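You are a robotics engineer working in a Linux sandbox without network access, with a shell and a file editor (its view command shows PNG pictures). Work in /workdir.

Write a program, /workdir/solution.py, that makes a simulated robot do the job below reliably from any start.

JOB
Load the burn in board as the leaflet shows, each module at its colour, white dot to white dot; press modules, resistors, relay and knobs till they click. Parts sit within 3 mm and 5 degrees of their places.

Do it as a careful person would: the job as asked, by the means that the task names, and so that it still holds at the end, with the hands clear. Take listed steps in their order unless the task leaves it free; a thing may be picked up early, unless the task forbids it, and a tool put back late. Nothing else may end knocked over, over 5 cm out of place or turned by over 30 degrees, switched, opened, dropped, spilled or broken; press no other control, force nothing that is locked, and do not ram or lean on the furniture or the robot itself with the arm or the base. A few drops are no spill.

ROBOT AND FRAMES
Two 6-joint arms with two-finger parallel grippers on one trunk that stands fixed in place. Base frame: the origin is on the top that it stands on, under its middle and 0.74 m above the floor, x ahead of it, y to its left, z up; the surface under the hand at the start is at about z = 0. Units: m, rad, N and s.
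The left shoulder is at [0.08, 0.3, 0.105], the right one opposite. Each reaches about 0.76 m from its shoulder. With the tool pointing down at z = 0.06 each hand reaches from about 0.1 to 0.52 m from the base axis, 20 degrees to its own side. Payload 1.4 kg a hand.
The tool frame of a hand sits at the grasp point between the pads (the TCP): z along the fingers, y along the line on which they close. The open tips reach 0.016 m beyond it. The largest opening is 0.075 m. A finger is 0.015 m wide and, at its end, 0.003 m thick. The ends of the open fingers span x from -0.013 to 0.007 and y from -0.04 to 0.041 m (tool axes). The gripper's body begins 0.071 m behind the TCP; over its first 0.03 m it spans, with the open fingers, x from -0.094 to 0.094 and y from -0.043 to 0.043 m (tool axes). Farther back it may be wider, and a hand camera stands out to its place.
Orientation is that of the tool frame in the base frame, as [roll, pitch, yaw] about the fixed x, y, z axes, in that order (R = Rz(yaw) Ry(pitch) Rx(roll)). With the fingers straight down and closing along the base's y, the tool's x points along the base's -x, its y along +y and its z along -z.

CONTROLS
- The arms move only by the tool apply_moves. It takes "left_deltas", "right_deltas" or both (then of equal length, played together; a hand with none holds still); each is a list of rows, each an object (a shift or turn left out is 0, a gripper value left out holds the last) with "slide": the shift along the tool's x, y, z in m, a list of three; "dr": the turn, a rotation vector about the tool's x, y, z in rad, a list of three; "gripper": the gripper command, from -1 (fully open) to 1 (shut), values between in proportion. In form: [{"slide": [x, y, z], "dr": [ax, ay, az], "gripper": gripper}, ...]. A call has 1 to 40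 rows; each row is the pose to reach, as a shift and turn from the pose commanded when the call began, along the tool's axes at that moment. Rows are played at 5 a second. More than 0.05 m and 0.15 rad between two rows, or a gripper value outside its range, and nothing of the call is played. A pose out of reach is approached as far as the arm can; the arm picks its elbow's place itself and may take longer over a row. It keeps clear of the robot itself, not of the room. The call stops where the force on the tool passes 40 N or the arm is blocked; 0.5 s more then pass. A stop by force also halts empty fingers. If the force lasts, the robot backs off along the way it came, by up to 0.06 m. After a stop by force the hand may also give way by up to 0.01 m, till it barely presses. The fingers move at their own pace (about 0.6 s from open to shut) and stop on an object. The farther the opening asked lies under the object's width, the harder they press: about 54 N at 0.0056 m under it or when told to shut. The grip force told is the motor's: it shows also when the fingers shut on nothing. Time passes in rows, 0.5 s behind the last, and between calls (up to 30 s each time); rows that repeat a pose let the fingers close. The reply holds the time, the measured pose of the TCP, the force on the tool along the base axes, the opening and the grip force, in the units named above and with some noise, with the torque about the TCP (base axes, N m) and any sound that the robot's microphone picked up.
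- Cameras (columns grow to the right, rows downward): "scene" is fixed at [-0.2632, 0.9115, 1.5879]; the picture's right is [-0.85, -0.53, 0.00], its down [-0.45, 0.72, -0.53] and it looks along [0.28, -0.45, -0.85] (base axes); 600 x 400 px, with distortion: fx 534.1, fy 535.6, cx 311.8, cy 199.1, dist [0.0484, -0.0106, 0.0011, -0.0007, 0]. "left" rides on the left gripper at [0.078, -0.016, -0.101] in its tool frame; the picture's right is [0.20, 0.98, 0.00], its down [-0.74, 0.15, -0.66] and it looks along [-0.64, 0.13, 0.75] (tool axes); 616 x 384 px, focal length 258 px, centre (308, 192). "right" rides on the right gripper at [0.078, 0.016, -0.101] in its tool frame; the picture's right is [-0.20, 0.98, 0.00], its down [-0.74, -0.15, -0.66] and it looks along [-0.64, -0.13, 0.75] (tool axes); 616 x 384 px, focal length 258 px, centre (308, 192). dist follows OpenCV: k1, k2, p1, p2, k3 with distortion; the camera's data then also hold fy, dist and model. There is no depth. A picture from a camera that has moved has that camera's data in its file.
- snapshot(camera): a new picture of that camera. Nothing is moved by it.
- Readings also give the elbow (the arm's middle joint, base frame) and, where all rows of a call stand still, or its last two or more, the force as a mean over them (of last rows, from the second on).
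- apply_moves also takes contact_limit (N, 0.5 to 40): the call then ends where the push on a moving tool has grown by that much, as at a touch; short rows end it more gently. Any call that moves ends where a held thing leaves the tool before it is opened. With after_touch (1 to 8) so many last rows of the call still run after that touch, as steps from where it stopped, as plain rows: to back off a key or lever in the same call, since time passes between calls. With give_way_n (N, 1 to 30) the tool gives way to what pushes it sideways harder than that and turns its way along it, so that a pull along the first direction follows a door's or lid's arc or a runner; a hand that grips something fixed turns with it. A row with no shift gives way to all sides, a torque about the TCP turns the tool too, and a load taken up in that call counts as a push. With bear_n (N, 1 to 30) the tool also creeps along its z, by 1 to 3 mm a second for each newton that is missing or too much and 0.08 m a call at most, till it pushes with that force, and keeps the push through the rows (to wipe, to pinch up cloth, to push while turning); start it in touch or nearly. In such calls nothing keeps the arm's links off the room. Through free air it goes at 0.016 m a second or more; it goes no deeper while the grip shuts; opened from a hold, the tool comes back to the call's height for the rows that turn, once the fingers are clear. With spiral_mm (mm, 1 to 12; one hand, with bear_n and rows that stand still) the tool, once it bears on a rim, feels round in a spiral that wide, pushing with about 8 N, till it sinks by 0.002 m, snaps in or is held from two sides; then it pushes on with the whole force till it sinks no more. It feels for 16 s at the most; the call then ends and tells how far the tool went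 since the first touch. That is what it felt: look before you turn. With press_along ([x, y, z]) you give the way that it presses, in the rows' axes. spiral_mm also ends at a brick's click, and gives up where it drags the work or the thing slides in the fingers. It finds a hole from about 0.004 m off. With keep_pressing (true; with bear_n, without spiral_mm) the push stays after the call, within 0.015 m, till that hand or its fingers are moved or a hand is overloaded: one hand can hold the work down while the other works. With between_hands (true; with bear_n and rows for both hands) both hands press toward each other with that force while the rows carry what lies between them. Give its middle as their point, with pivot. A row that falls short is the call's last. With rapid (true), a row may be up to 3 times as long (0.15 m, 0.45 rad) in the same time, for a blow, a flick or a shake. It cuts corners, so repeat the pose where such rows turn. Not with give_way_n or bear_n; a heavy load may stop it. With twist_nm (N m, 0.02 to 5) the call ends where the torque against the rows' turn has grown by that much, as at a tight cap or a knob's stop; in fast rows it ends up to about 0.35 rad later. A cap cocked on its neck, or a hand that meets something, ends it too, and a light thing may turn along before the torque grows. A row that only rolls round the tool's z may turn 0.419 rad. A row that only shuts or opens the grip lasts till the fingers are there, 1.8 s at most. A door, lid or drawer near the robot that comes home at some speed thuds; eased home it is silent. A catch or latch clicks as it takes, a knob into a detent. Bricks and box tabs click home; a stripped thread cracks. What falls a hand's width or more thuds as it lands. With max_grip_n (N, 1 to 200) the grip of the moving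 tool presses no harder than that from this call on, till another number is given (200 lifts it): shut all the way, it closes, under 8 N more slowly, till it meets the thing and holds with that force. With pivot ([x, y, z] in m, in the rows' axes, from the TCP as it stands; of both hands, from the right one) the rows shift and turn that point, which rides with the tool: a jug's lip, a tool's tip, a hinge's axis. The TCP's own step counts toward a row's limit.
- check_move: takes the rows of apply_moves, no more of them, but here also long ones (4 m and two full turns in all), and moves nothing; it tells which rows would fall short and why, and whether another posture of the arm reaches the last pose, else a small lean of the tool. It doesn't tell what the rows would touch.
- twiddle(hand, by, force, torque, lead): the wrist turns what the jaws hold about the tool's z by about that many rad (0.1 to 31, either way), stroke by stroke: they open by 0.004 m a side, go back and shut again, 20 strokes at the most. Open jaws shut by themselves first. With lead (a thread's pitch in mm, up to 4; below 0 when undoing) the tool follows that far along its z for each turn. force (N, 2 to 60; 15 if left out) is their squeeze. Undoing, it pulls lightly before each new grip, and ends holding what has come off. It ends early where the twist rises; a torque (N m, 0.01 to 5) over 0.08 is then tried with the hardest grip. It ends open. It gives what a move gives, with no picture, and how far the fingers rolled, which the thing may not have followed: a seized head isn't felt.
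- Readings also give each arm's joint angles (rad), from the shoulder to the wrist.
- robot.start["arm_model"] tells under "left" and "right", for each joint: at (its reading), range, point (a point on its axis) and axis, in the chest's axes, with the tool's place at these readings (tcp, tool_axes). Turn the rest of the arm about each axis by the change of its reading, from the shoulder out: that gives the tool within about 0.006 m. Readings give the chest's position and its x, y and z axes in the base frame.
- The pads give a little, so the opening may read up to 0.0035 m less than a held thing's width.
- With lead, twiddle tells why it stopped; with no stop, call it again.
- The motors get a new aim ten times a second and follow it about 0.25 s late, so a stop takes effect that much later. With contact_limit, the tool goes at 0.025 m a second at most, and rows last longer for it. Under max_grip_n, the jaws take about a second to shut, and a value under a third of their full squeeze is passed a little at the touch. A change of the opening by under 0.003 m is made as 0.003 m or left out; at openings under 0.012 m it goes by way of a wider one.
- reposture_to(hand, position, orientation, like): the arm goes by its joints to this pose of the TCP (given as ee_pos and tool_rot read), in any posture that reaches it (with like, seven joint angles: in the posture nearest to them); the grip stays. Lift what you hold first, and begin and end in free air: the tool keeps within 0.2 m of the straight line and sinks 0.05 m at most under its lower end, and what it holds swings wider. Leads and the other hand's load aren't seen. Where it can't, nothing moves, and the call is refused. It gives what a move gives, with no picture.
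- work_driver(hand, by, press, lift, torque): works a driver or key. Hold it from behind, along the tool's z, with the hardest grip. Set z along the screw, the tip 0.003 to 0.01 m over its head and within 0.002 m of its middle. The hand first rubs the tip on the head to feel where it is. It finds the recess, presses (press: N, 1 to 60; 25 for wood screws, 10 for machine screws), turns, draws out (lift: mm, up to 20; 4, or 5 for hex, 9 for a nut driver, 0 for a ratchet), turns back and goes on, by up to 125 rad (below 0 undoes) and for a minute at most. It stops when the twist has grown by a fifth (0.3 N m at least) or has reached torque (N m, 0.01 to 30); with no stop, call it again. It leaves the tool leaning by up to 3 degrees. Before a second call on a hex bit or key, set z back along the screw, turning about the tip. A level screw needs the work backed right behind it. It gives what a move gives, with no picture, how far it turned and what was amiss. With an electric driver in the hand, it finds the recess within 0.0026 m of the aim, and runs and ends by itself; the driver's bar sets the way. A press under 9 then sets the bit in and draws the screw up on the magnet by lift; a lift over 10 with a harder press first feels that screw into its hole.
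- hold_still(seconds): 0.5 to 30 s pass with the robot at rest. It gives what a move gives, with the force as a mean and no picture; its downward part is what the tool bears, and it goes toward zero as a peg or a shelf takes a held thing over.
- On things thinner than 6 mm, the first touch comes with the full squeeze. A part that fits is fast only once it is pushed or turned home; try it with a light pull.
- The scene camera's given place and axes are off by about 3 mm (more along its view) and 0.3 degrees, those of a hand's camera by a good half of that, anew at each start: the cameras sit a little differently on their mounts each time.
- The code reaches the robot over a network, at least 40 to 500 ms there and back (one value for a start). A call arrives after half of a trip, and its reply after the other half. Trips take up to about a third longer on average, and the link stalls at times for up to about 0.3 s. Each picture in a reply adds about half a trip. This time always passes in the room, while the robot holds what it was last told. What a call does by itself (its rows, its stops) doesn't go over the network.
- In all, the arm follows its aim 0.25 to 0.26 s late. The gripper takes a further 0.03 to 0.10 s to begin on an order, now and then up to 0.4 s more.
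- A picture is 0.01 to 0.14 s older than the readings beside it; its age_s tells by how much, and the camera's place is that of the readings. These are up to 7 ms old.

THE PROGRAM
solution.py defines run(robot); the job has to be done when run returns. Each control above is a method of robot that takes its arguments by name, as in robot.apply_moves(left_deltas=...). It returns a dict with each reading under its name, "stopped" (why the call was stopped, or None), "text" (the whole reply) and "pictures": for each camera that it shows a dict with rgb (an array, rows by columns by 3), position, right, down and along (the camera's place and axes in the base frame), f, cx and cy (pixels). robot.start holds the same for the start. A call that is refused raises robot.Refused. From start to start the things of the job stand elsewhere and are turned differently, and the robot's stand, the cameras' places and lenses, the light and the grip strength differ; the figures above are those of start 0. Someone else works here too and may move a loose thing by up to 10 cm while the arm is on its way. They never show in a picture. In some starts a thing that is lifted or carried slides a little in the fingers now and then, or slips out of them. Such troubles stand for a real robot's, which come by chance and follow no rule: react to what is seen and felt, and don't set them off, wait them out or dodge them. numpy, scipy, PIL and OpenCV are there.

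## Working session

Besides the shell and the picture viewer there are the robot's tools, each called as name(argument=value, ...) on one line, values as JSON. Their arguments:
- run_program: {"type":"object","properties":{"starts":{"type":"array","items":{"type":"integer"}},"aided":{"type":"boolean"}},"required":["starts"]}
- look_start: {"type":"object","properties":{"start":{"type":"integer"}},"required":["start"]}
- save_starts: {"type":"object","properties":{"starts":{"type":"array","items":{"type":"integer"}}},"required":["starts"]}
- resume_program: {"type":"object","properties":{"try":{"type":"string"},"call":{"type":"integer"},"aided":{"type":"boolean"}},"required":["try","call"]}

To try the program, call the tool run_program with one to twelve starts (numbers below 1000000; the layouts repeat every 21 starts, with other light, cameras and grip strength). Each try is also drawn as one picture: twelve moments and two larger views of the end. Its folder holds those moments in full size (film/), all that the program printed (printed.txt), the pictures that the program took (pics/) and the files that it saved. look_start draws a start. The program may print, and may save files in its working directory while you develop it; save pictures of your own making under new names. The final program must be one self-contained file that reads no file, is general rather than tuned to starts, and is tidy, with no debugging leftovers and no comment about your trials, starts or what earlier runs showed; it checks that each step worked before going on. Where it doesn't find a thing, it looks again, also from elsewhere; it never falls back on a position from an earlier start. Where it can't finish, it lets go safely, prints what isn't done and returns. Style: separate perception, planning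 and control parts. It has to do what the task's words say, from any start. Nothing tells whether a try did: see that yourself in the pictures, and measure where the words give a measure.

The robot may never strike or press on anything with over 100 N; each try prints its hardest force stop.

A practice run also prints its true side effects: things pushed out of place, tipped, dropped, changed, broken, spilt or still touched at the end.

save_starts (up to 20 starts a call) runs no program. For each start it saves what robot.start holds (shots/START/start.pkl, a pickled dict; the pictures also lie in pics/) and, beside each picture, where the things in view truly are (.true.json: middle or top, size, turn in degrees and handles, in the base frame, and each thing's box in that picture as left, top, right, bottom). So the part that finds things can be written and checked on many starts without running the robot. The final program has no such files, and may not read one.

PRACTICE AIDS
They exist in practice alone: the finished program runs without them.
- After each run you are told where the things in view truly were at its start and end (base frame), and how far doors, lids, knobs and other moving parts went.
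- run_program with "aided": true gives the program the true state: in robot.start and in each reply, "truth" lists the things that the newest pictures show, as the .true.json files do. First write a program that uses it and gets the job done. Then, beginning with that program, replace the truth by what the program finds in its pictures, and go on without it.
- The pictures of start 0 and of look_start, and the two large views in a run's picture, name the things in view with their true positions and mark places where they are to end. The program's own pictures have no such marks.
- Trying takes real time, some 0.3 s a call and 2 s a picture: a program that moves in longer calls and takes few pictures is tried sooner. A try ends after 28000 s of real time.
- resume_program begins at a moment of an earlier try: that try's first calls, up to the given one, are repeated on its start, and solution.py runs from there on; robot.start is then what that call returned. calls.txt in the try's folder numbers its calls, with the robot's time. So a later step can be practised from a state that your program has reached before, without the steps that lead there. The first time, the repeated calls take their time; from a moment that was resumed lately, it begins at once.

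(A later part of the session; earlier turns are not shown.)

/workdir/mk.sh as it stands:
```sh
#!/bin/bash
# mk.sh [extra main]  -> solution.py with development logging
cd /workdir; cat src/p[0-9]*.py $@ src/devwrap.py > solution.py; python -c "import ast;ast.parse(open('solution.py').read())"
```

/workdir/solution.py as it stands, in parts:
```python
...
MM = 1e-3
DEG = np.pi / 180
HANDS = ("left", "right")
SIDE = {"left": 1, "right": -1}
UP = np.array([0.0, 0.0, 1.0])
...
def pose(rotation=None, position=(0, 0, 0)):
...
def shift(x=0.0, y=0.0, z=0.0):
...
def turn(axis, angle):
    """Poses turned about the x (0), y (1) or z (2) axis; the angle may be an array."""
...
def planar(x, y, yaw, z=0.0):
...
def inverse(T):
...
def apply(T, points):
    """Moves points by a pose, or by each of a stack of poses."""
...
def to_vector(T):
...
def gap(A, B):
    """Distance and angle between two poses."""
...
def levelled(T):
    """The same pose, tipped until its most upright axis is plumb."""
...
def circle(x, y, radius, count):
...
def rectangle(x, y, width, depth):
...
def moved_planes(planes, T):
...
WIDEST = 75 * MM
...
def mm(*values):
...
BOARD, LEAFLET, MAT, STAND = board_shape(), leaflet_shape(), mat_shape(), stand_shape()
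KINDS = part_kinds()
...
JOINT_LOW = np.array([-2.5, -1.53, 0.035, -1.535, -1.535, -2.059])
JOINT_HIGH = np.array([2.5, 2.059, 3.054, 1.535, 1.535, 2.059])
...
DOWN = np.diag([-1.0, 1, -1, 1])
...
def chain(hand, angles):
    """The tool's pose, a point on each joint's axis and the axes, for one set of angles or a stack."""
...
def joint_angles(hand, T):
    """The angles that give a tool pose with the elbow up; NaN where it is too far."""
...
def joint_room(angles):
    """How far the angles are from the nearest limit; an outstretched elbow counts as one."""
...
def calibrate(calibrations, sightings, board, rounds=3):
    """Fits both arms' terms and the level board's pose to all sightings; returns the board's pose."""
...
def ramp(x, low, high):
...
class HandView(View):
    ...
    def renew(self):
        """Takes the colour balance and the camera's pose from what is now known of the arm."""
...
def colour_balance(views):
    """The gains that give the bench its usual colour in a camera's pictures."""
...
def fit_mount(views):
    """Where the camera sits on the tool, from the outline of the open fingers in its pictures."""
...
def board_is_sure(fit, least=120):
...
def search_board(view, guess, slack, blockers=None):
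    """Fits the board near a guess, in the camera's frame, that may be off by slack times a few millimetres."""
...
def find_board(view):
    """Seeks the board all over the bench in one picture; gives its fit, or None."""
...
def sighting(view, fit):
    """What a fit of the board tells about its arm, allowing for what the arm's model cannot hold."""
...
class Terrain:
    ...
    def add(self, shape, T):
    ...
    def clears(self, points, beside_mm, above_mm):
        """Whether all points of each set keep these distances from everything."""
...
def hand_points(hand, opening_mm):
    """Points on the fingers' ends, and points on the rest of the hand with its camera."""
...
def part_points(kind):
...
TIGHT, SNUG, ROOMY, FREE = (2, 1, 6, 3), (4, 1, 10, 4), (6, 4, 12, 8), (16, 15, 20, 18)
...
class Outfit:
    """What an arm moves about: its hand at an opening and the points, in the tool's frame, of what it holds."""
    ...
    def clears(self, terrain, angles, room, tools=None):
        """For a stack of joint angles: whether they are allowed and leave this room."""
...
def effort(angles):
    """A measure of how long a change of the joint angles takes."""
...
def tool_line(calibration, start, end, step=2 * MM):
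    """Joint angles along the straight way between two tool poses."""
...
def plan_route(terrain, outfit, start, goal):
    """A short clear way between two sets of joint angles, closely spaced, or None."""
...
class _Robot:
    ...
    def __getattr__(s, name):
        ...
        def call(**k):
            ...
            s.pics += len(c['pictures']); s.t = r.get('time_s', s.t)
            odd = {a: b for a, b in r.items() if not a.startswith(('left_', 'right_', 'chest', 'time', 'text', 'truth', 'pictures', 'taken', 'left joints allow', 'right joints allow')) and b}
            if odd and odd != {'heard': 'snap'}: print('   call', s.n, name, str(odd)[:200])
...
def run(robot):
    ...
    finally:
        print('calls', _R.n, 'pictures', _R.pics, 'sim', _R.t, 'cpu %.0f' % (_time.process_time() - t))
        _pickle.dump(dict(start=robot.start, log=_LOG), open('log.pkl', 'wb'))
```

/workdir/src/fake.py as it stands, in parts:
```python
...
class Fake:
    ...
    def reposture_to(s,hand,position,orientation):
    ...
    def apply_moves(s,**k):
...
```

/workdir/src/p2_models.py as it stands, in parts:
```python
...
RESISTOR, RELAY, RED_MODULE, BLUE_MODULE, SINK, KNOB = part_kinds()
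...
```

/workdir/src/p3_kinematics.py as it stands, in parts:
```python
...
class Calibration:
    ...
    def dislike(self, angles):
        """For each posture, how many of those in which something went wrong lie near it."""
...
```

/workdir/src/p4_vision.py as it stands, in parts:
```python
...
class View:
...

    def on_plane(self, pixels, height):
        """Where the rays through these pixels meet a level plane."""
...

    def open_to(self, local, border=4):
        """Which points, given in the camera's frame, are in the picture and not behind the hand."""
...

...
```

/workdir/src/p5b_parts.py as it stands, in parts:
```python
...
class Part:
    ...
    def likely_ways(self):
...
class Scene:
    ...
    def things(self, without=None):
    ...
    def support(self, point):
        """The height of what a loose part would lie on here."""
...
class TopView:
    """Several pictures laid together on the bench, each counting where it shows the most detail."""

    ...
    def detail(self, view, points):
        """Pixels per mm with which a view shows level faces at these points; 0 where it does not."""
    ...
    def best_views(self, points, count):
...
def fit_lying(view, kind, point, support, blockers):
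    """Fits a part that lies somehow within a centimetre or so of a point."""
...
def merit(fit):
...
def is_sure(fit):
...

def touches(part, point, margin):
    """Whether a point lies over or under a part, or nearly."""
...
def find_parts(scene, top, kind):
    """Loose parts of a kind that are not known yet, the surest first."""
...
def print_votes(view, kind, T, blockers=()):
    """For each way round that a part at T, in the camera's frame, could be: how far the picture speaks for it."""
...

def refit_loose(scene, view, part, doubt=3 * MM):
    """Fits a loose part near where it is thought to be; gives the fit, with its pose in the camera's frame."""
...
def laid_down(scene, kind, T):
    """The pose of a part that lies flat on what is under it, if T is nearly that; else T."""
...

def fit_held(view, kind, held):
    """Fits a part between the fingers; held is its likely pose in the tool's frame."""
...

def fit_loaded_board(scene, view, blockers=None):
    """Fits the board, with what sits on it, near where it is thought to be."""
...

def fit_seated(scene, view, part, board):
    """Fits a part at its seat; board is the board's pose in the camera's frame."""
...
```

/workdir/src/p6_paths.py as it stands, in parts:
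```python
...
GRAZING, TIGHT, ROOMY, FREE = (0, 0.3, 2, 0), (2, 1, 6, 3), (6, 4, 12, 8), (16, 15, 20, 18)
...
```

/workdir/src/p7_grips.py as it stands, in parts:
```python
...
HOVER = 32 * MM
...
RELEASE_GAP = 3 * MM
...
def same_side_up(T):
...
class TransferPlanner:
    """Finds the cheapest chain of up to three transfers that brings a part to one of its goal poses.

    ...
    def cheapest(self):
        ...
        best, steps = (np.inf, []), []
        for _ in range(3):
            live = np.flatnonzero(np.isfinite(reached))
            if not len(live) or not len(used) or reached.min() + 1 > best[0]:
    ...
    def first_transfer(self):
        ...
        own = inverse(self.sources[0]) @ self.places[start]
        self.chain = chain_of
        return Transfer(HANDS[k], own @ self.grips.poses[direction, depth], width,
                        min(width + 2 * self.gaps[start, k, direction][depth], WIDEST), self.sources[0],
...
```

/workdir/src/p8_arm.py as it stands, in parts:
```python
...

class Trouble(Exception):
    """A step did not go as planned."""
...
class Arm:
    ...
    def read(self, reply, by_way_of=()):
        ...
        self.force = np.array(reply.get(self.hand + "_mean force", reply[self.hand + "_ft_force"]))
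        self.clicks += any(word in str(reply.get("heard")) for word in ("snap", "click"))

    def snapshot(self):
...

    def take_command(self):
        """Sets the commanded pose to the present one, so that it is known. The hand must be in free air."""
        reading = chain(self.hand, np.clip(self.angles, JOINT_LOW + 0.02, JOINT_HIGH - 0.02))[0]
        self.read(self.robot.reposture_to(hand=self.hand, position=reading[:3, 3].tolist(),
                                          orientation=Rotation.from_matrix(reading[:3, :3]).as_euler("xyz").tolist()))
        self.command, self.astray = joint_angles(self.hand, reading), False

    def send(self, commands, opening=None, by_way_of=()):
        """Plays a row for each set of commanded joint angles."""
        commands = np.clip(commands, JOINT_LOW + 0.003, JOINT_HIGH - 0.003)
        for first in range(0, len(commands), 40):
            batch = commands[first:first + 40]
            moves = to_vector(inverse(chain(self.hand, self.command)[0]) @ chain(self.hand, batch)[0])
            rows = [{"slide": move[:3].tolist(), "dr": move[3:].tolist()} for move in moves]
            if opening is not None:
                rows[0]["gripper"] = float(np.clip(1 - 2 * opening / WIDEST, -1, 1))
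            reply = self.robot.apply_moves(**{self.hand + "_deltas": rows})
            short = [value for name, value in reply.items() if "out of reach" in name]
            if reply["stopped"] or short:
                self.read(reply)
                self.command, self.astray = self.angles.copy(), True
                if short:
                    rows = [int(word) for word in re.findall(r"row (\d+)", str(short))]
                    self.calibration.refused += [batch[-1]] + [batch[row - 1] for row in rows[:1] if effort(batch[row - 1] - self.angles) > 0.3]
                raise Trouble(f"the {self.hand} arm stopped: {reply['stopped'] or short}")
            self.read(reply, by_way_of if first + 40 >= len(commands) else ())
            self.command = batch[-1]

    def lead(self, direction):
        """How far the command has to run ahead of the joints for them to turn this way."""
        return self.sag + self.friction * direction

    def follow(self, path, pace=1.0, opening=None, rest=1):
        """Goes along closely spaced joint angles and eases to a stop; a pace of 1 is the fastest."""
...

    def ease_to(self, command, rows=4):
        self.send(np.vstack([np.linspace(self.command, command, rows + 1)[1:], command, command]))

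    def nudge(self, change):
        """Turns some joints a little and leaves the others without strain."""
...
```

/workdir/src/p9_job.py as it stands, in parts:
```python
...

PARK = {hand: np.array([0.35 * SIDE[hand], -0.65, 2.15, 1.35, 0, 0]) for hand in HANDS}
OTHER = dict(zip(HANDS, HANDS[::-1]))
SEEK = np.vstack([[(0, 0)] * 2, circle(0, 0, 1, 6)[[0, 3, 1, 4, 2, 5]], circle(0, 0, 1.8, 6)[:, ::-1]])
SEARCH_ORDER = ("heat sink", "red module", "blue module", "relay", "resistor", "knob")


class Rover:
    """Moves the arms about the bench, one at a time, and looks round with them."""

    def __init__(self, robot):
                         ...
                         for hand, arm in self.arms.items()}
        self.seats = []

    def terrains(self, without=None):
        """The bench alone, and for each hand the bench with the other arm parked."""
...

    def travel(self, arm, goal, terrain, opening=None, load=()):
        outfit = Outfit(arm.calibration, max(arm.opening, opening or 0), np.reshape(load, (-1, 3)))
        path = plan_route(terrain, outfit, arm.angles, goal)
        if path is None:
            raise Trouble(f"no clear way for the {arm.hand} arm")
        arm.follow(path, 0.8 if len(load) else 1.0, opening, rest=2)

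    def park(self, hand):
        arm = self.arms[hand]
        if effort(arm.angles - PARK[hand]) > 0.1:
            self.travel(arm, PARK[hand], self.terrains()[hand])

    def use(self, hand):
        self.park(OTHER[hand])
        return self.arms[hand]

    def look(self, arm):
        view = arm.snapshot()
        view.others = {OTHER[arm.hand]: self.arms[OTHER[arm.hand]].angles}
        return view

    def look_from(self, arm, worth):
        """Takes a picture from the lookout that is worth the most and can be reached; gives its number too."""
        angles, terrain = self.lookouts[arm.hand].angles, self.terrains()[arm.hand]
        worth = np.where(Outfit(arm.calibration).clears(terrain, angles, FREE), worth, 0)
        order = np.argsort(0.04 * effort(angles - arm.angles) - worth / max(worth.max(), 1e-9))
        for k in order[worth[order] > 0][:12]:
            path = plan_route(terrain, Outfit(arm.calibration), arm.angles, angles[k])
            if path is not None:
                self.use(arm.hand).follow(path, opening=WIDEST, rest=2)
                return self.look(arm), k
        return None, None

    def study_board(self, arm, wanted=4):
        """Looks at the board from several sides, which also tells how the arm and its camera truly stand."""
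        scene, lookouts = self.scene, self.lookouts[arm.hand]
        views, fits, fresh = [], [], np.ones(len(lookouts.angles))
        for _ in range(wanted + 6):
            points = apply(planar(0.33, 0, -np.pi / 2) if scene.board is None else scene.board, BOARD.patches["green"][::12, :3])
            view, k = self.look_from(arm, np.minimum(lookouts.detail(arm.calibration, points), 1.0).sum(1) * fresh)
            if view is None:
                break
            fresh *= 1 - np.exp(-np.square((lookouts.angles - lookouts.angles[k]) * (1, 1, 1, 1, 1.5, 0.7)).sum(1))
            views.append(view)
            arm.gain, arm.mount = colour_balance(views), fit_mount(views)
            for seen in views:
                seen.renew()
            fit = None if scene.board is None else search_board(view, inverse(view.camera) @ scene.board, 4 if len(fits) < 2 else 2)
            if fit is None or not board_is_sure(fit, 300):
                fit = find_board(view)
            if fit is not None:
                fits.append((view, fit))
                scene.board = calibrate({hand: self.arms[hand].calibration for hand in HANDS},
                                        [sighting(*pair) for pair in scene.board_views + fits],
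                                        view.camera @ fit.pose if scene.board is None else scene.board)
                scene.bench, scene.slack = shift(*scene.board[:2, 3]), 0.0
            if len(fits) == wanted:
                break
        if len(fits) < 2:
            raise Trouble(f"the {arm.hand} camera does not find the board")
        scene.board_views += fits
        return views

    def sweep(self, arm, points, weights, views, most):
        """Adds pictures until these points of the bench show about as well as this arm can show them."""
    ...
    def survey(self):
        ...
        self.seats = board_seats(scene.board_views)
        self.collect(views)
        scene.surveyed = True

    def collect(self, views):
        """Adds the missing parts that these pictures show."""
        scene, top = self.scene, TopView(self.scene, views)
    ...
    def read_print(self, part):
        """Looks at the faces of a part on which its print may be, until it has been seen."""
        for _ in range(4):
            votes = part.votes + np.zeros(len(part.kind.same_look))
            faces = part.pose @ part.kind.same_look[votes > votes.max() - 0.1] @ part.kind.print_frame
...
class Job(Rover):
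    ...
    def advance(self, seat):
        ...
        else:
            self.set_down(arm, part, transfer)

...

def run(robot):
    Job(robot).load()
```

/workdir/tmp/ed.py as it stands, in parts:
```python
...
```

```bash
cd /workdir; PYTHONPATH=tmp python - <<'E'
from ed import *
f='src/p7_grips.py'
sub(f,'chain of up to three transfers','chain of up to four transfers');sub(f,'for _ in range(3):\n            live','for _ in range(4):\n            live')
sub(f,'''        self.chain = chain_of
''','''        self.chain = chain_of  # DEV
''')
f='src/p8_arm.py'
sub(f,'''        self.clicks += any(word in str(reply.get("heard")) for word in ("snap", "click"))
''','''        self.clicks += sum(SOUNDS.get(word, 0) for word in re.findall(r"\\w+", str(reply.get("heard"))))
''')
sub(f,'''class Trouble(Exception):''','''SOUNDS = {"snap": 1, "click": 1, "pop": -1}


class Trouble(Exception):''')
cut(f,'    def take_command','    def lead(','''    def take_command(self):
        """Sets the commanded pose to the present one, so that it is known."""
        reading = chain(self.hand, np.clip(self.angles, JOINT_LOW + 0.02, JOINT_HIGH - 0.02))[0]
        self.command, self.astray = joint_angles(self.hand, reading), False
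        try:
            self.read(self.robot.reposture_to(hand=self.hand, position=reading[:3, 3].tolist(),
                                              orientation=Rotation.from_matrix(reading[:3, :3]).as_euler("xyz").tolist()))
        except self.robot.Refused:
            self.astray = True

    def send(self, commands, opening=None, by_way_of=()):
        """Plays a row for each set of commanded joint angles."""
        commands = np.clip(commands, JOINT_LOW + 0.003, JOINT_HIGH - 0.003)
        for first in range(0, len(commands), 40):
            batch = commands[first:first + 40]
            moves = to_vector(inverse(chain(self.hand, self.command)[0]) @ chain(self.hand, batch)[0])
            rows = [{"slide": move[:3].tolist(), "dr": move[3:].tolist()} for move in moves]
            if opening is not None:
                rows[0]["gripper"] = float(np.clip(1 - 2 * opening / WIDEST, -1, 1))
            try:
                reply = self.robot.apply_moves(**{self.hand + "_deltas": rows})
            except self.robot.Refused as refusal:
                raise Trouble(f"a move of the {self.hand} arm was refused: {refusal}")
            short = " ".join(str(value) for name, value in reply.items() if "out of reach" in name)
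            if reply["stopped"] or short:
                self.read(reply)
                self.command, self.astray = self.angles.copy(), "now the measured one" not in str(reply["stopped"])
                self.calibration.shunned += [batch[min(int(row), len(batch)) - 1] for row in re.findall(r"row (\\d+)", short)[:1]]
                raise Trouble(f"the {self.hand} arm fell short: {reply['stopped'] or short}")
            self.read(reply, by_way_of if first + 40 >= len(commands) else ())
            self.command = batch[-1]

''')
cut(f,'    def ease_to','    def nudge','''    def ease_to(self, command):
        distance, angle = gap(*chain(self.hand, np.array([self.command, command]))[0])
        rows = 2 + int(max(distance / 0.025, angle / 0.08))
        self.send(np.vstack([np.linspace(self.command, command, rows + 1)[1:], command, command]))

    def press(self, point, rest):
        """Pushes down at a point, harder and harder until something clicks, and eases back to the command rest."""
        clicks = self.clicks
        try:
            for force in PRESS_FORCES:
                if self.clicks == clicks:
                    self.ease_to(rest + self.strain(point, force))
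            self.ease_to(rest)
        except Trouble:
            if self.astray:
                raise

    def rise(self, height):
        """Lifts the tool straight up, as far as the joints allow."""
        for lift in height * np.array([1, 0.6, 0.3]):
            if joint_room(tool_line(self.calibration, self.tool, shift(z=lift) @ self.tool)).min() > 0:
                return self.glide(shift(z=lift) @ self.tool, 0.3)

''')
sub(f,'''SOUNDS = {''','''PRESS_FORCES = (12, 18, 24, 29, 34)
SOUNDS = {''')
f='src/p9_job.py'
cut(f,'PARK = {','class Rover','''PARK = {hand: np.array([0.35 * SIDE[hand], -0.65, 2.15, 1.35, 0, 0]) for hand in HANDS}
OTHER = dict(zip(HANDS, HANDS[::-1]))
SEEK = np.vstack([[(0, 0)] * 2, circle(0, 0, 1, 6)[[0, 3, 1, 4, 2, 5]], circle(0, 0, 1.8, 6)[:, ::-1]]) * MM
FINGERTIPS = mm((0, -15, 14), (0, 15, 14))
MOST_STEPS, MOST_TROUBLES = 18, 7


''')
cut(f,'    def travel','    def use','''    def travel(self, arm, goal, terrain, opening=None, load=()):
        outfit = Outfit(arm.calibration, max(arm.opening, opening or 0), np.reshape(load, (-1, 3)))
        path = plan_route(terrain, outfit, arm.angles, goal)
        if path is None:
            raise Trouble(f"no clear way for the {arm.hand} arm")
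        arm.follow(path, 0.8 if len(load) else 1.0, opening, rest=2)

    def get_clear(self, arm):
        """Makes an arm ready to travel after a move has been cut short."""
        if arm.tool[2, 3] < 0.075:
            arm.rise(25 * MM)
        if arm.astray:
            arm.take_command()

    def park(self, hand):
        arm = self.arms[hand]
        if effort(arm.angles - PARK[hand]) > 0.1:
            self.travel(arm, PARK[hand], self.terrains()[hand])

''')
cut(f,'    def look_from','    def sweep','''    def look_from(self, arm, worth):
        """Takes a picture from the lookout that is worth the most and can be reached; gives its number too."""
        angles, terrain, outfit = self.lookouts[arm.hand].angles, self.terrains()[arm.hand], Outfit(arm.calibration)
        worth = np.where(outfit.clears(terrain, angles, FREE), worth, 0)
        order = np.argsort(0.04 * effort(angles - arm.angles) - worth / max(worth.max(), 1e-9))
        for k in order[worth[order] > 0][:12]:
            path = None if arm.calibration.dislike(angles[k]) else plan_route(terrain, outfit, arm.angles, angles[k])
            if path is not None:
                self.use(arm.hand)
                try:
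                    arm.follow(path, opening=WIDEST, rest=2)
                    return self.look(arm), k
                except Trouble:
                    arm.calibration.shunned.append(angles[k])
                    self.get_clear(arm)
        return None, None

    def study_board(self, arm, wanted=4):
        """Looks at the board from several sides, which also tells how the arm and its camera truly stand."""
        scene, lookouts = self.scene, self.lookouts[arm.hand]
        views, fits, fresh = [], [], np.ones(len(lookouts.angles))
        for _ in range(wanted + 6):
            board = planar(0.33, 0, -np.pi / 2) if scene.board is None else scene.board
            points = apply(board, BOARD.patches["green"][::12, :3])
            view, k = self.look_from(arm, np.minimum(lookouts.detail(arm.calibration, points), 1.0).sum(1) * fresh)
            if view is None:
                break
            fresh *= 1 - np.exp(-np.square((lookouts.angles - lookouts.angles[k]) * (1, 1, 1, 1, 1.5, 0.7)).sum(1))
            views.append(view)
            arm.gain, arm.mount = colour_balance(views), fit_mount(views)
            for seen in views:
                seen.renew()
            fit = None if scene.board is None else search_board(view, BOARD, inverse(view.camera) @ board, 4 if len(fits) < 2 else 2)
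            if fit is None or fit.quality < 0.62 or fit.count < 300:
                fit = find_board(view, BOARD)
            if fit is not None:
                fits.append((view, fit))
                scene.board = calibrate({hand: self.arms[hand].calibration for hand in HANDS},
                                        [sighting(*pair) for pair in scene.board_views + fits],
                                        view.camera @ fit.pose if scene.board is None else board)
                scene.bench, scene.slack = shift(*scene.board[:2, 3]), 0.0
            if len(fits) == wanted:
                break
        if len(fits) < 2:
            raise Trouble(f"the {arm.hand} camera does not find the board")
        scene.board_views += fits
        return views

''')
cut(f,'    def collect','def run(robot)','''    def count(self, kind):
        return sum(part.kind is kind for part in self.scene.parts)

    def collect(self, views):
        """Adds the missing parts that these pictures show."""
        scene, top = self.scene, TopView(self.scene, views)
        for kind in KINDS:
            missing = kind.count - self.count(kind)
            for part in find_parts(scene, top, kind)[:missing] if missing else []:
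                if part.merit > 0.8:
                    part.pose = laid_down(scene, kind, part.pose)
                    scene.parts.append(part)
                    if kind.lettering is not None:
                        for view in top.best_views(part.pose[:3, 3] + mm((0, 0, 20), (15, 0, 5), (-15, 0, 5)), 5):
                            refit_loose(scene, view, part)

    def search(self, kind, near=None):
        """Looks for a missing part: round where it was last, then all over the bench."""
        known, points, views = self.count(kind), self.bench_points(), []
        areas = [np.ones(len(points))] * 2
        if near is not None:
            areas.insert(0, 1.0 * (np.linalg.norm((points - near)[:, :2], axis=1) < 0.14))
        for weights in areas:
            for hand in sorted(HANDS, key=lambda hand: -SIDE[hand] * (weights @ points[:, 1])):
                self.sweep(self.arms[hand], points, weights * np.where(points[:, 1] * SIDE[hand] > -0.1, 1, 0.1), views,
                           2 if weights.min() == 0 else 6)
                if views:
                    self.collect(views)
                if self.count(kind) > known:
                    return

    def read_print(self, part):
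        """Looks at the faces of a part on which its print may be, until it has been read."""
        for _ in range(3):
            faces = part.pose @ part.likely_ways() @ part.kind.lettering.frame
            if len(faces) == 1 or (faces[:, 2, 2] < -0.5).all():
                return
            worths = {hand: np.max([np.minimum(self.lookouts[hand].detail(arm.calibration, face[None, :3, 3], face[:3, 2])[:, 0], 1.3)
                                    for face in faces[faces[:, 2, 2] > -0.5]], axis=0) for hand, arm in self.arms.items()}
            hand = max(HANDS, key=lambda hand: np.sort(worths[hand])[-10])
            view, _ = self.look_from(self.arms[hand], worths[hand] * (effort(self.lookouts[hand].angles - self.arms[hand].angles) > 0.3))
            if view is None or not is_sure(refit_loose(self.scene, view, part)):
                return

    def relocate(self, view, part):
        """Finds a part anew in a close picture; gives its pose as this arm sees it."""
        scene = self.scene
        fit = refit_loose(scene, view, part)
        if merit(fit) < 1.3:
            fit = max(fit, refit_loose(scene, view, part, 7 * MM), key=merit)
        if merit(fit) < 1.0 and part.kind is not SINK:
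            point = part.pose[:3, 3]
            blockers = scene.blockers(view, part.pose, part.kind.half.max() * 2, scene.things(part))
            other = fit_lying(view, part.kind, point, scene.support(point), blockers)
            if merit(other) > merit(fit) + 0.15:
                fit, part.votes = other, print_votes(view, part.kind, other.pose, blockers)
        if is_sure(fit):
            seen = view.camera @ fit.pose
            part.pose = laid_down(scene, part.kind, seen)
            return seen
        self.forget(part, part.pose[:3, 3])
        scene.phantoms.append((part.kind, part.pose[:3, 3]))
        self.collect([view])
        raise Trouble(f"the {part.kind.name} is not where it was")

    def forget(self, part, near):
        self.scene.parts.remove(part)
        self.lost[part.kind] = near

    def find_lost(self):
        """Looks for the parts that have gone missing, since they could be in the way."""
        while self.lost:
            kind, near = self.lost.popitem()
            if self.count(kind) < kind.count:
                self.search(kind, near)


class Job(Rover):
    """Brings the parts to their seats."""

    def __init__(self, robot):
        super().__init__(robot)
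        self.in_work = self.holding = self.aim = None

    def choose(self, seat):
        """The loose parts that fit a seat, the handiest first."""
        parts = [part for part in self.scene.parts if part.kind is seat.kind and not part.seated]
        parts.sort(key=lambda part: -part.pose[1, 3])
        rank = sum(peer.kind is seat.kind and peer.part is None and peer.pose[0, 3] < seat.pose[0, 3] for peer in self.seats)
        return sorted(parts, key=lambda part: (part is not self.in_work, abs(parts.index(part) - rank)))

    def plan(self, part, seat, away_from=None):
        """The first transfer that brings a part to a seat or, with no seat, away from a point."""
        terrains = self.terrains(part)
        if seat is None:
            goals = spare_places(terrains[None], part.kind, same_side_up(part.pose))[0]
            goals = goals[np.linalg.norm(goals[:, :3, 3] - away_from, axis=1) > 0.13]
        else:
            goals = part.goals(self.scene.board @ seat.pose)
        return TransferPlanner(self.arms, terrains, part.kind, part.pose, goals).first_transfer() if len(goals) else None

    def advance(self, seat):
        """Brings a part one transfer nearer to a seat, or clears a neighbour that is in its way."""
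        if not self.choose(seat):
            self.search(seat.kind)
        for part in self.choose(seat):
            if part.kind.lettering is not None:
                self.read_print(part)
            if self.move(part, seat):
                return
        for blocked in self.choose(seat):
            point = blocked.pose[:3, 3]
            others = [other for other in self.scene.parts if other is not blocked and not other.seated]
            for other in sorted(others, key=lambda other: distance_to(other, point)):
                if distance_to(other, point) < 0.09 and self.move(other, None, point):
                    return
        raise Trouble(f"no {seat.kind.name} is found within reach")

    def move(self, part, seat, away_from=None):
        """Makes one transfer with a part; gives whether there was one to make."""
        transfer = self.plan(part, seat, away_from)
        if transfer is None:
            return False
        self.in_work = part
        for _ in range(5):
            arm, seen, reading = self.look_closely(part, transfer)
            distance, angle = gap(part.pose, transfer.source)
            if distance > 4 * MM or angle > 0.06 or np.argmax(part.votes) != reading:
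                transfer = self.plan(part, seat, away_from)
                if transfer is None:
                    raise Trouble(f"the {part.kind.name} cannot be reached")
            distance, angle = gap(arm.tool, shift(z=HOVER) @ seen @ transfer.grip)
            if transfer.hand == arm.hand and distance < 12 * MM and angle < 0.2:
                break
        else:
            raise Trouble(f"the hand does not get over the {part.kind.name}")
        self.pick(arm, part, seen, transfer)
        if transfer.final and seat is not None:
            self.insert(arm, part, seat, transfer)
        else:
            self.set_down(arm, part, transfer)
        return True

    def approach(self, arm, tool, height, terrain, opening=None, load=()):
        """Travels to this height above a tool pose."""
        self.aim = arm, arm.calibration.angles(tool)
        self.travel(arm, arm.calibration.angles(shift(z=height) @ tool), terrain, opening, load)

    def look_closely(self, part, transfer):
        """Looks at a part from just above its grip; gives the arm, the part's pose for it and the earlier reading of its print."""
        arm, reading = self.use(transfer.hand), np.argmax(part.votes)
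        self.approach(arm, part.pose @ transfer.grip, HOVER, self.terrains()[arm.hand], transfer.opening)
        return arm, self.relocate(self.look(arm), part), reading

    def pick(self, arm, part, seen, transfer):
        """Goes down round a part, closes on it and lifts it."""
        goal = seen @ transfer.grip
        top = part.pose[2, 3] + np.abs(part.pose[2, :3]) @ part.kind.half
        above = shift(z=np.clip(top + 5 * MM - apply(goal, FINGERTIPS)[:, 2].min(), 0, HOVER)) @ goal
        arm.glide(above, opening=transfer.opening)
        arm.settle(above, FINGERTIPS, 1.5 * MM, 3)
        arm.glide(goal, 0.15)
        arm.settle(goal, FINGERTIPS, 1.0 * MM, 3, upward=1.3)
        arm.set_fingers(0.0)
        if not -4.5 * MM < arm.opening - transfer.width < 2.5 * MM:
            arm.set_fingers(transfer.opening)
            raise Trouble(f"the fingers did not close on the {part.kind.name}")
        self.holding = arm, part, transfer
        arm.glide(shift(z=HOVER) @ goal, 0.3)

    def carry(self, arm, part, transfer, height):
        """Carries the held part to this height above its target."""
        self.approach(arm, transfer.target @ transfer.grip, height, self.terrains(part)[arm.hand],
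                      load=apply(inverse(transfer.grip), part_points(part.kind)))

    def has_room(self, arm, part, tool):
        """Whether the hand, with the part in it, can take this pose."""
        outfit = Outfit(arm.calibration, arm.opening + 2 * RELEASE_GAP)
        return outfit.clears(self.terrains(part)[arm.hand], arm.calibration.angles(tool[None]), GRAZING, tool[None])[0]

    def set_down(self, arm, part, transfer):
        """Leaves the held part at a free spot."""
        self.carry(arm, part, transfer, HOVER)
        view, held = self.look(arm), inverse(transfer.grip)
        fit = fit_held(view, part.kind, held)
        held = view.mount @ fit.pose if is_sure(fit) else held
        goal = transfer.target @ inverse(held)
        if not self.has_room(arm, part, goal):
            goal = transfer.target @ transfer.grip
        points = part_points(part.kind)
        lowest = min(apply(goal @ held, points)[:, 2].min(), apply(goal, hand_points(arm.hand, 20)[0])[:, 2].min() - 1.5 * MM)
        goal = shift(z=apply(transfer.target, points)[:, 2].min() - lowest - MM) @ goal
        arm.glide(goal, 0.15)
        arm.set_fingers(min(transfer.width + 12 * MM, WIDEST))
        part.pose, self.holding = laid_down(self.scene, part.kind, levelled(arm.tool @ held)), None
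        arm.rise(HOVER)

    def sight(self, arm, part, held):
        """The held part's pose in the tool's frame and the board's pose, as one picture shows them."""
        for _ in range(3):
            view = self.look(arm)
            fit = fit_held(view, part.kind, held)
            board = fit_loaded_board(self.scene, view, moved_planes(part.kind.shape.planes, fit.pose))
            if is_sure(fit) and board_is_sure(board):
                part.votes = part.votes + print_votes(view, part.kind, fit.pose)
                return view.mount @ fit.pose, view.camera @ board.pose
            arm.rise(10 * MM)
        raise Trouble(f"the {part.kind.name} in the fingers and the board do not both show")

    def line_up(self, arm, part, held, in_board, foot):
        """Steers the held part by sight to just above a pose on the board; gives its pose in the hand and the board's."""
        reading = np.argmax(part.votes)
        for _ in range(4):
            held, board = self.sight(arm, part, held)
            if np.argmax(part.votes) != reading:
                raise Trouble(f"the {part.kind.name} is the wrong way round")
            if not self.has_room(arm, part, shift(z=0.5 * MM) @ self.scene.board @ in_board @ inverse(held)):
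                raise Trouble(f"the {part.kind.name} has slid too far in the fingers")
            gate, points = shift(z=part.kind.entry + 2.5 * MM) @ board @ in_board @ inverse(held), apply(held, foot)
            far = np.linalg.norm(apply(arm.tool, points) - apply(gate, points), axis=1).max()
            if far > 2 * MM:
                arm.glide(gate, 0.2)
            arm.settle(gate, points, 0.6 * MM)
            if far < 4 * MM:
                break
        return held, board

    def insert(self, arm, part, seat, transfer):
        """Lowers the held part into its seat, trying beside the aim if it catches, presses it home and lets go."""
        kind, clicks = part.kind, arm.clicks
        held, in_board = inverse(transfer.grip), inverse(self.scene.board) @ transfer.target
        foot = apply(inverse(in_board) @ seat.pose, np.c_[rectangle(0, 0, *2 * kind.half[:2]), [-kind.half[2]] * 4])
        self.carry(arm, part, transfer, kind.entry + 14 * MM)
        for aside in SEEK * (0.9 if kind is KNOB else 1.2):
            held, board = self.line_up(arm, part, held, shift(*aside) @ in_board, foot)
            place = board @ shift(*aside) @ in_board
            goal = place @ inverse(held)
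            if kind.entry > 8 * MM:
                arm.glide(shift(z=kind.entry - 8 * MM) @ goal, 0.08)
            arm.glide(goal, 0.08)
            rest = arm.command
            arm.ease_to(rest + arm.strain(place[:3, 3], 5))
            standing = (apply(arm.tool @ held, foot) - apply(place, foot))[:, 2].mean()
            if standing < 0.5 * kind.entry or arm.clicks > clicks:
                break
            arm.ease_to(rest)
            arm.glide(shift(z=kind.entry + 2.5 * MM) @ goal, 0.15)
        else:
            raise Trouble(f"the {kind.name} does not go in")
        if kind is SINK or arm.clicks > clicks:
            arm.ease_to(rest)
        else:
            arm.press(place[:3, 3], rest)
        arm.set_fingers(transfer.width + 2 * RELEASE_GAP)
        part.pose, self.holding = transfer.target, None
        if arm.clicks > clicks:
            part.seated, seat.part = True, part
        arm.rise(HOVER)
        self.confirm(arm, part, seat, arm.clicks > clicks)

    def confirm(self, arm, part, seat, clicked):
        """Takes a part as home if it has clicked or, for a heat sink, if it is seen lying on its posts."""
        home = clicked
        if not clicked:
            view, place = self.look(arm), part.pose
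            board = fit_loaded_board(self.scene, view, moved_planes(part.kind.shape.planes, inverse(view.camera) @ place))
            fit = fit_seated(self.scene, view, part, board.pose)
            seen = self.scene.board @ inverse(board.pose) @ fit.pose
            off = np.abs(apply(seen, part_points(part.kind)) - apply(place, part_points(part.kind))).max(0)
            if is_sure(fit) and off[:2].max() < 2 * MM:
                home = off[2] < 2.5 * MM if part.kind is SINK else self.tap(part, off[2])
            if is_sure(fit) and not home:
                part.pose = seen
        part.seated, seat.part = home, part if home else None
        if not home:
            raise Trouble(f"the {part.kind.name} is not home")

    def tap(self, part, raised):
        """Presses a part that stands in its seat with the shut fingertips; gives whether it clicked."""
        top = part.pose[:3, 3] + (np.abs(part.pose[2, :3]) @ part.kind.half) * UP
        hand, tool = pressing_pose(self.arms, self.terrains(part), top)
        if hand is None:
            return False
        arm = self.use(hand)
        self.approach(arm, tool, raised + 15 * MM, self.terrains()[hand], 0.0)
        view = self.look(arm)
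        board = fit_loaded_board(self.scene, view, moved_planes(part.kind.shape.planes, inverse(view.camera) @ part.pose))
        if not board_is_sure(board):
            return False
        goal, clicks = view.camera @ board.pose @ inverse(self.scene.board) @ tool, arm.clicks
        arm.glide(shift(z=raised + 3 * MM) @ goal, 0.2)
        arm.settle(shift(z=raised + 3 * MM) @ goal, mm((0, 0, 14)), MM)
        arm.glide(goal, 0.08)
        arm.press(top, arm.command)
        arm.rise(HOVER)
        return arm.clicks > clicks

    def put_aside(self, arm, part, transfer):
        """Sets the held part down at the nearest free spot, the way up that it lay."""
        terrains = self.terrains(part)
        places = spare_places(terrains[None], part.kind, same_side_up(transfer.source))[0]
        tools = places @ transfer.grip
        angles = arm.calibration.angles(tools)
        good = Outfit(arm.calibration, transfer.width + 12 * MM).clears(terrains[arm.hand], angles, TIGHT, tools)
        good &= joint_room(arm.calibration.angles(shift(z=HOVER) @ tools)) > 0.03
        prices = effort(angles[good] - arm.angles) + 3 * arm.calibration.dislike(angles[good])
        self.set_down(arm, part, replace(transfer, target=places[good][prices.argmin()] if good.any() else transfer.source))

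    def recover(self):
        """Gets the hands free and clear again after a step has gone wrong."""
        if self.aim is not None:
            arm, angles = self.aim
            arm.calibration.shunned.append(angles)
        self.aim = None
        if self.holding:
            arm, part, transfer = self.holding
            if arm.opening < transfer.width - 7 * MM:
                self.holding = None
                self.forget(part, arm.tool[:3, 3])
        for arm in self.arms.values():
            self.get_clear(arm)
        if self.holding:
            self.put_aside(*self.holding)
        self.find_lost()

    def fill(self, seat):
        """Works on a seat until its part is home or too much has gone wrong."""
        troubles = 0
        for _ in range(MOST_STEPS):
            if seat.part is not None or troubles == MOST_TROUBLES:
                break
            try:
                if self.upset:
                    self.recover()
                self.upset = False
                self.advance(seat)
            except Trouble as trouble:
                print(f"{seat.name}: {trouble}")
                self.upset, troubles = True, troubles + 1

    def let_go(self):
        """Puts down what is still held and parks both arms."""
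        for _ in range(MOST_TROUBLES):
            try:
                self.lost.clear()
                if self.upset:
                    self.recover()
                for hand in sorted(HANDS, key=lambda hand: -effort(self.arms[hand].angles - PARK[hand])):
                    self.park(hand)
                return
            except Trouble:
                self.upset = True
        print("not done: the arms are not parked")

    def load(self):
        """Fills the seats in the leaflet's order."""
        try:
            self.survey()
        except Trouble as trouble:
            print(f"not done: nothing is loaded, since {trouble}")
        for seat in self.seats:
            self.fill(seat)
        self.let_go()
        missing = [seat.name for seat in self.seats if seat.part is None]
        if missing:
            print("not done:", ", ".join(missing))


''')
sub(f,'''        self.seats = []

''','''        self.seats, self.lost = [], {}

''')
sub(f,'''        self.in_work = self.holding = self.aim = None
''','''        self.in_work = self.holding = self.aim = None
        self.upset = False
''')
sub(f,'''        self.collect(views)
        scene.surveyed = True
''','''        self.collect(views)
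        scene.surveyed = True
        self.lost = {kind: None for kind in KINDS if self.count(kind) < kind.count}
        self.find_lost()
''')
open('src/p7_grips.py','a').write('''

def pressing_pose(arms, terrains, point):
    """The hand and the tool pose with which shut fingertips press best on a point, or None twice."""
    tilts, ways, rolls = np.meshgrid(np.arange(0, 36, 5), np.arange(0, 360, 30), np.arange(0, 360, 30))
    tilts, ways, rolls = (angles.ravel() * DEG for angles in (tilts, ways, rolls))
    tools = pose(None, point) @ turn(2, ways) @ turn(1, tilts) @ turn(2, rolls) @ DOWN @ shift(z=-14.4 * MM)
    prices = []
    for hand in HANDS:
        angles = arms[hand].calibration.angles(tools)
        good = Outfit(arms[hand].calibration, 0.0).clears(terrains[hand], angles, ROOMY, tools)
        good &= joint_room(arms[hand].calibration.angles(shift(z=HOVER) @ tools)) > 0.03
        prices.append(np.where(good, tilts + 0.3 * ramp(joint_room(angles), 0.2, 0) + 0.02 * np.abs(angles[:, 5]), np.inf))
    k, best = np.unravel_index(np.argmin(prices), np.shape(prices))
    return (HANDS[k], tools[best]) if np.isfinite(prices[k][best]) else (None, None)
''')
sub('src/p5b_parts.py','def touches(','''def distance_to(part, point):
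    return np.linalg.norm(np.maximum(np.abs(apply(inverse(part.pose), point)) - part.kind.half, 0))


def touches(''')
E
cat > src/devwrap.py <<'E'


# ---- development logging (not part of the final program) ----
import pickle as _pickle, time as _time, traceback as _tb, builtins as _bi
_LOG = []; _OUT = []; _SAID = []
def _note(kind, **k): _LOG.append(dict(kind=kind, **k))
def _diag(*a): _OUT.append('%d ' % _R.n + ' '.join(str(x) for x in a))
def print(*a, **k): _diag('SAID', *a); _SAID.append(' '.join(str(x) for x in a)[:70])
class _Robot:
    def __init__(s, r): s._r = r; s.start = r.start; s.Refused = r.Refused; s.n = 0; s.t = 0; s.pics = 0
    def __getattr__(s, name):
        f = getattr(s._r, name)
        def call(**k):
            s.n += 1
            try: r = f(**k)
            except s.Refused as e:
                _diag('   REFUSED', name, e); _note('refused', name=name, args=k, text=str(e)); raise
            c = {a: b for a, b in r.items() if a not in ('pictures',)}
            c['pictures'] = {a: dict(p, rgb=cv2.imencode('.png', p['rgb'])[1]) for a, p in (r.get('pictures') or {}).items()}
            s.pics += len(c['pictures']); s.t = r.get('time_s', s.t)
            odd = {a: b for a, b in r.items() if not a.startswith(('left_', 'right_', 'chest', 'time', 'text', 'truth', 'pictures', 'taken', 'left joints allow', 'right joints allow', 'stops so far', 'stopped in')) and b}
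            if odd and odd != {'heard': 'snap'}: _diag('   call', name, str(odd)[:260])
            _note('call', name=name, args=k, reply=c, n=s.n)
            return r
        return call
_run = run
_snapshot = Arm.snapshot
def _snap(arm):
    v = _snapshot(arm); v.n = arm.robot.n
    _note('view', n=v.n, hand=v.hand, angles=v.angles, sense=v.sense, opening=v.opening, mount=v.mount, gain=arm.gain, by=_tb.extract_stack()[-3].name, terms=arm.calibration.terms.copy())
    return v
Arm.snapshot = _snap
_send = Arm.send
def _sendlog(arm, commands, *a, **k):
    before = dict(angles=arm.angles.copy(), command=arm.command.copy(), sense=arm.sense.copy())
    try: _send(arm, commands, *a, **k)
    finally: _note('send', n=arm.robot.n, hand=arm.hand, before=before, commands=np.array(commands), angles=arm.angles.copy(), force=arm.force, by=_tb.extract_stack()[-2].name, tool=arm.tool, opening=arm.opening)
Arm.send = _sendlog
_FITS = []
def _watch(name):
    f = globals()[name]
    def g(*a, **k):
        r = f(*a, **k)
        v = [x for x in a if isinstance(x, View)][0]
        kind = [x.name if isinstance(x, Kind) else x.kind.name for x in a if isinstance(x, (Kind, Part))]
        _note('fit', f=name, n=v.n, what=kind and kind[0], pose=r.pose, quality=r.quality, match=r.match, count=r.count, camera=v.camera)
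        _FITS.append('%s%.2f%+.1f' % (name.split('_')[1][0], r.quality, r.match) if name != 'fit_loaded_board' else 'B%.2f/%d' % (r.quality, r.count))
        return r
    globals()[name] = g
for _n in ('refit_loose', 'fit_held', 'fit_loaded_board', 'fit_seated'): _watch(_n)
def _state(job):
    s = job.scene
    return dict(board=s.board, leaflet=s.leaflet, mat=s.mat, bench=s.bench, parts=[(p.kind.name, p.pose, p.merit, p.seated) for p in s.parts], allvotes=[p.votes for p in s.parts],
                terms={h: a.calibration.terms.copy() for h, a in job.arms.items()}, angles={h: a.angles for h, a in job.arms.items()}, shunned={h: list(a.calibration.shunned) for h, a in job.arms.items()})
_plan = Job.plan
def _planlog(job, part, seat, *a):
    t = _plan(job, part, seat, *a)
    _note('plan', n=_R.n, seat=seat and seat.name, seatpose=seat and seat.pose, transfer=t and dict(vars(t)), votes=part.votes, part=job.scene.parts.index(part), **_state(job))
    if t is None: _diag('  no plan', part.kind.name, part.pose[:3, 3].round(3))
    return t
Job.plan = _planlog
def _tilt(T): return '%.0f' % (np.arccos(np.clip(-T[2, 2], -1, 1)) / DEG)
_STAT = dict(moves=0, tries=0, taps=0, searches=0)
def _wrap(cls, name, text):
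    f = getattr(cls, name)
    def g(job, *a, **k):
        n = _R.n; r = None
        try:
            r = f(job, *a, **k); return r
        finally:
            s = text(job, r, n, *a)
            if s: _diag(s, *_FITS[-8:]); _FITS.clear()
    setattr(cls, name, g)
def _count(k): _STAT[k] += 1; return ''
_wrap(Job, 'pick', lambda j, r, n, arm, part, seen, t: _count('moves') + ' pick %s %s at %.3f %.3f %.3f tilt %s>%s w%.0f cost %.1f final %d' % (part.kind.name, arm.hand, *seen[:3, 3], _tilt(t.source @ t.grip), _tilt(t.target @ t.grip), t.width / MM, t.cost, t.final))
_wrap(Job, 'set_down', lambda j, r, n, arm, part, t: '  down at %.3f %.3f' % tuple(t.target[:2, 3]))
_wrap(Job, 'line_up', lambda j, r, n, arm, part, held, in_board, foot: _count('tries') + '  lined up' + ('' if r is None else ' held moved %.1fmm %.1fdeg, board off %.1fmm' % (gap(held, r[0])[0] / MM, gap(held, r[0])[1] / DEG, gap(j.scene.board @ in_board, r[1] @ in_board)[0] / MM)))
_wrap(Arm, 'press', lambda a, r, n, *x: '  pressed %d steps' % (_R.n - n - 1))
_wrap(Job, 'confirm', lambda j, r, n, arm, part, seat, clicked: '%s: clicked %d home %d' % (seat.name, clicked, part.seated))
_wrap(Job, 'tap', lambda j, r, n, *a: _count('taps') + '  tap %s' % r)
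_wrap(Rover, 'search', lambda j, r, n, kind, *a: _count('searches') + '  search %s -> %d' % (kind.name, j.count(kind)))
_wrap(Rover, 'survey', lambda j, r, n: _note('survey', n=_R.n, **_state(j)) or 'survey %d parts, least merit %.2f' % (len(j.scene.parts), min([p.merit for p in j.scene.parts] + [9])))
def run(robot):
    global _R
    np.set_printoptions(precision=3, suppress=True, linewidth=200)
    _R = _Robot(robot); t = _time.process_time()
    try: _run(_R)
    except Exception: _bi.print(_tb.format_exc()[-600:]); raise
    finally:
        _bi.print('calls', _R.n, 'pics', _R.pics, 'sim %.0f' % _R.t, 'cpu %.0f' % (_time.process_time() - t), _STAT, 'said', len(_SAID), _SAID[:3], _SAID[3:][-1:])
        open('diag.txt', 'w').write('\n'.join(_OUT) + '\n')
        _pickle.dump(dict(start=robot.start, log=_LOG), open('log.pkl', 'wb'))
E
./mk.sh; cat src/fake.py; cat > tmp/undef.py <<'E'
"poor man's pyflakes: undefined global names and unused definitions"
import ast,builtins,sys,re
src=open(sys.argv[1] if len(sys.argv)>1 else '/workdir/solution.py').read();t=ast.parse(src)
defs=set(dir(builtins))
for n in ast.walk(t):
    if isinstance(n,(ast.FunctionDef,ast.ClassDef)): defs.add(n.name)
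    elif isinstance(n,ast.Name) and isinstance(n.ctx,ast.Store): defs.add(n.id)
    elif isinstance(n,ast.arg): defs.add(n.arg)
    elif isinstance(n,ast.alias): defs.add((n.asname or n.name).split('.')[0])
    elif isinstance(n,ast.ExceptHandler) and n.name: defs.add(n.name)
print('undefined',{n.id for n in ast.walk(t) if isinstance(n,ast.Name) and n.id not in defs})
core=src.split('# ---- development')[0];c=ast.parse(core)
names=[n.name for n in ast.walk(c) if isinstance(n,(ast.FunctionDef,ast.ClassDef))]+[x.id for n in c.body if isinstance(n,ast.Assign) for x in ast.walk(n) if isinstance(x,ast.Name) and isinstance(x.ctx,ast.Store)]
print('unused',[n for n in set(names) if len(re.findall(r'\b'+n+r'\b',core))<2])
st={n.attr for n in ast.walk(c) if isinstance(n,ast.Attribute) and isinstance(n.ctx,ast.Store)};ld={n.attr for n in ast.walk(c) if isinstance(n,ast.Attribute) and isinstance(n.ctx,ast.Load)}
print('write-only attributes',st-ld)
own={n.attr for n in ast.walk(c) if isinstance(n,ast.Attribute) and isinstance(n.value,ast.Name) and n.value.id in ('self','arm','scene','part','kind','view','transfer','seat')}
print('unknown attributes',own-st-defs)
E
python tmp/undef.py
```

```text
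"""offline stand-in: ideal arm, blank pictures; checks row limits"""
import numpy as np,pickle
class Fake:
    class Refused(Exception): pass
    def __init__(s,G,start=0):
        s.G=G;s.start=pickle.load(open(f'/workdir/shots/{start}/start.pkl','rb'));s.T={h:G['read_pose'](s.start,h) for h in('left','right')};s.r=dict(s.start);s.rows=0
    def reply(s):
        for h,T in s.T.items(): s.r[h+'_ee_pos']=T[:3,3];s.r[h+'_tool_rot']=s.G['Rotation'].from_matrix(T[:3,:3]).as_euler('xyz')
        s.r['time_s']=s.rows*.2;return dict(s.r,pictures={},arm_model=None)
    def reposture_to(s,hand,position,orientation):
        s.T[hand]=s.G['pose'](s.G['Rotation'].from_euler('xyz',orientation).as_matrix(),position);return s.reply()
    def apply_moves(s,**k):
        for key,rows in k.items():
            h=key.split('_')[0];P=s.G['from_vector']([[0]*6]+[r['slide']+r['dr'] for r in rows]);d,a=s.G['gap'](P[:-1],P[1:])
            assert d.max()<.05 and a.max()<.15 and len(rows)<=40,(d,a)
            s.T[h]=s.T[h]@P[-1];s.rows+=len(rows)+2.5
        return s.reply()
    def snapshot(s,camera):
        C=s.T[camera]@s.G['CAMERA_MOUNT'][camera]
        return dict(pictures={camera:dict(s.start['pictures'][camera],position=C[:3,3],right=C[:3,0],down=C[:3,1],along=C[:3,2])})
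if __name__=='__main__':
    import os;os.chdir('/workdir/tmp');G={'__name__':'__main__'};exec(compile(open('/workdir/solution.py').read(),'solution.py','exec'),G);G['run'](Fake(G))
undefined set()
unused ['on_plane', 'move_board']
write-only attributes {'chain', 'force'}
unknown attributes set()
```

```bash
cd /workdir; PYTHONPATH=tmp python - <<'E'
from ed import *
f='src/p9_job.py'
sub(f,'''                self.upset = False
                self.advance(seat)''','''                self.upset, self.aim = False, None
                self.advance(seat)''')
cut('src/p4_vision.py','    def on_plane','    def open_to','')
E
./mk.sh
```

```text
(no output)
```

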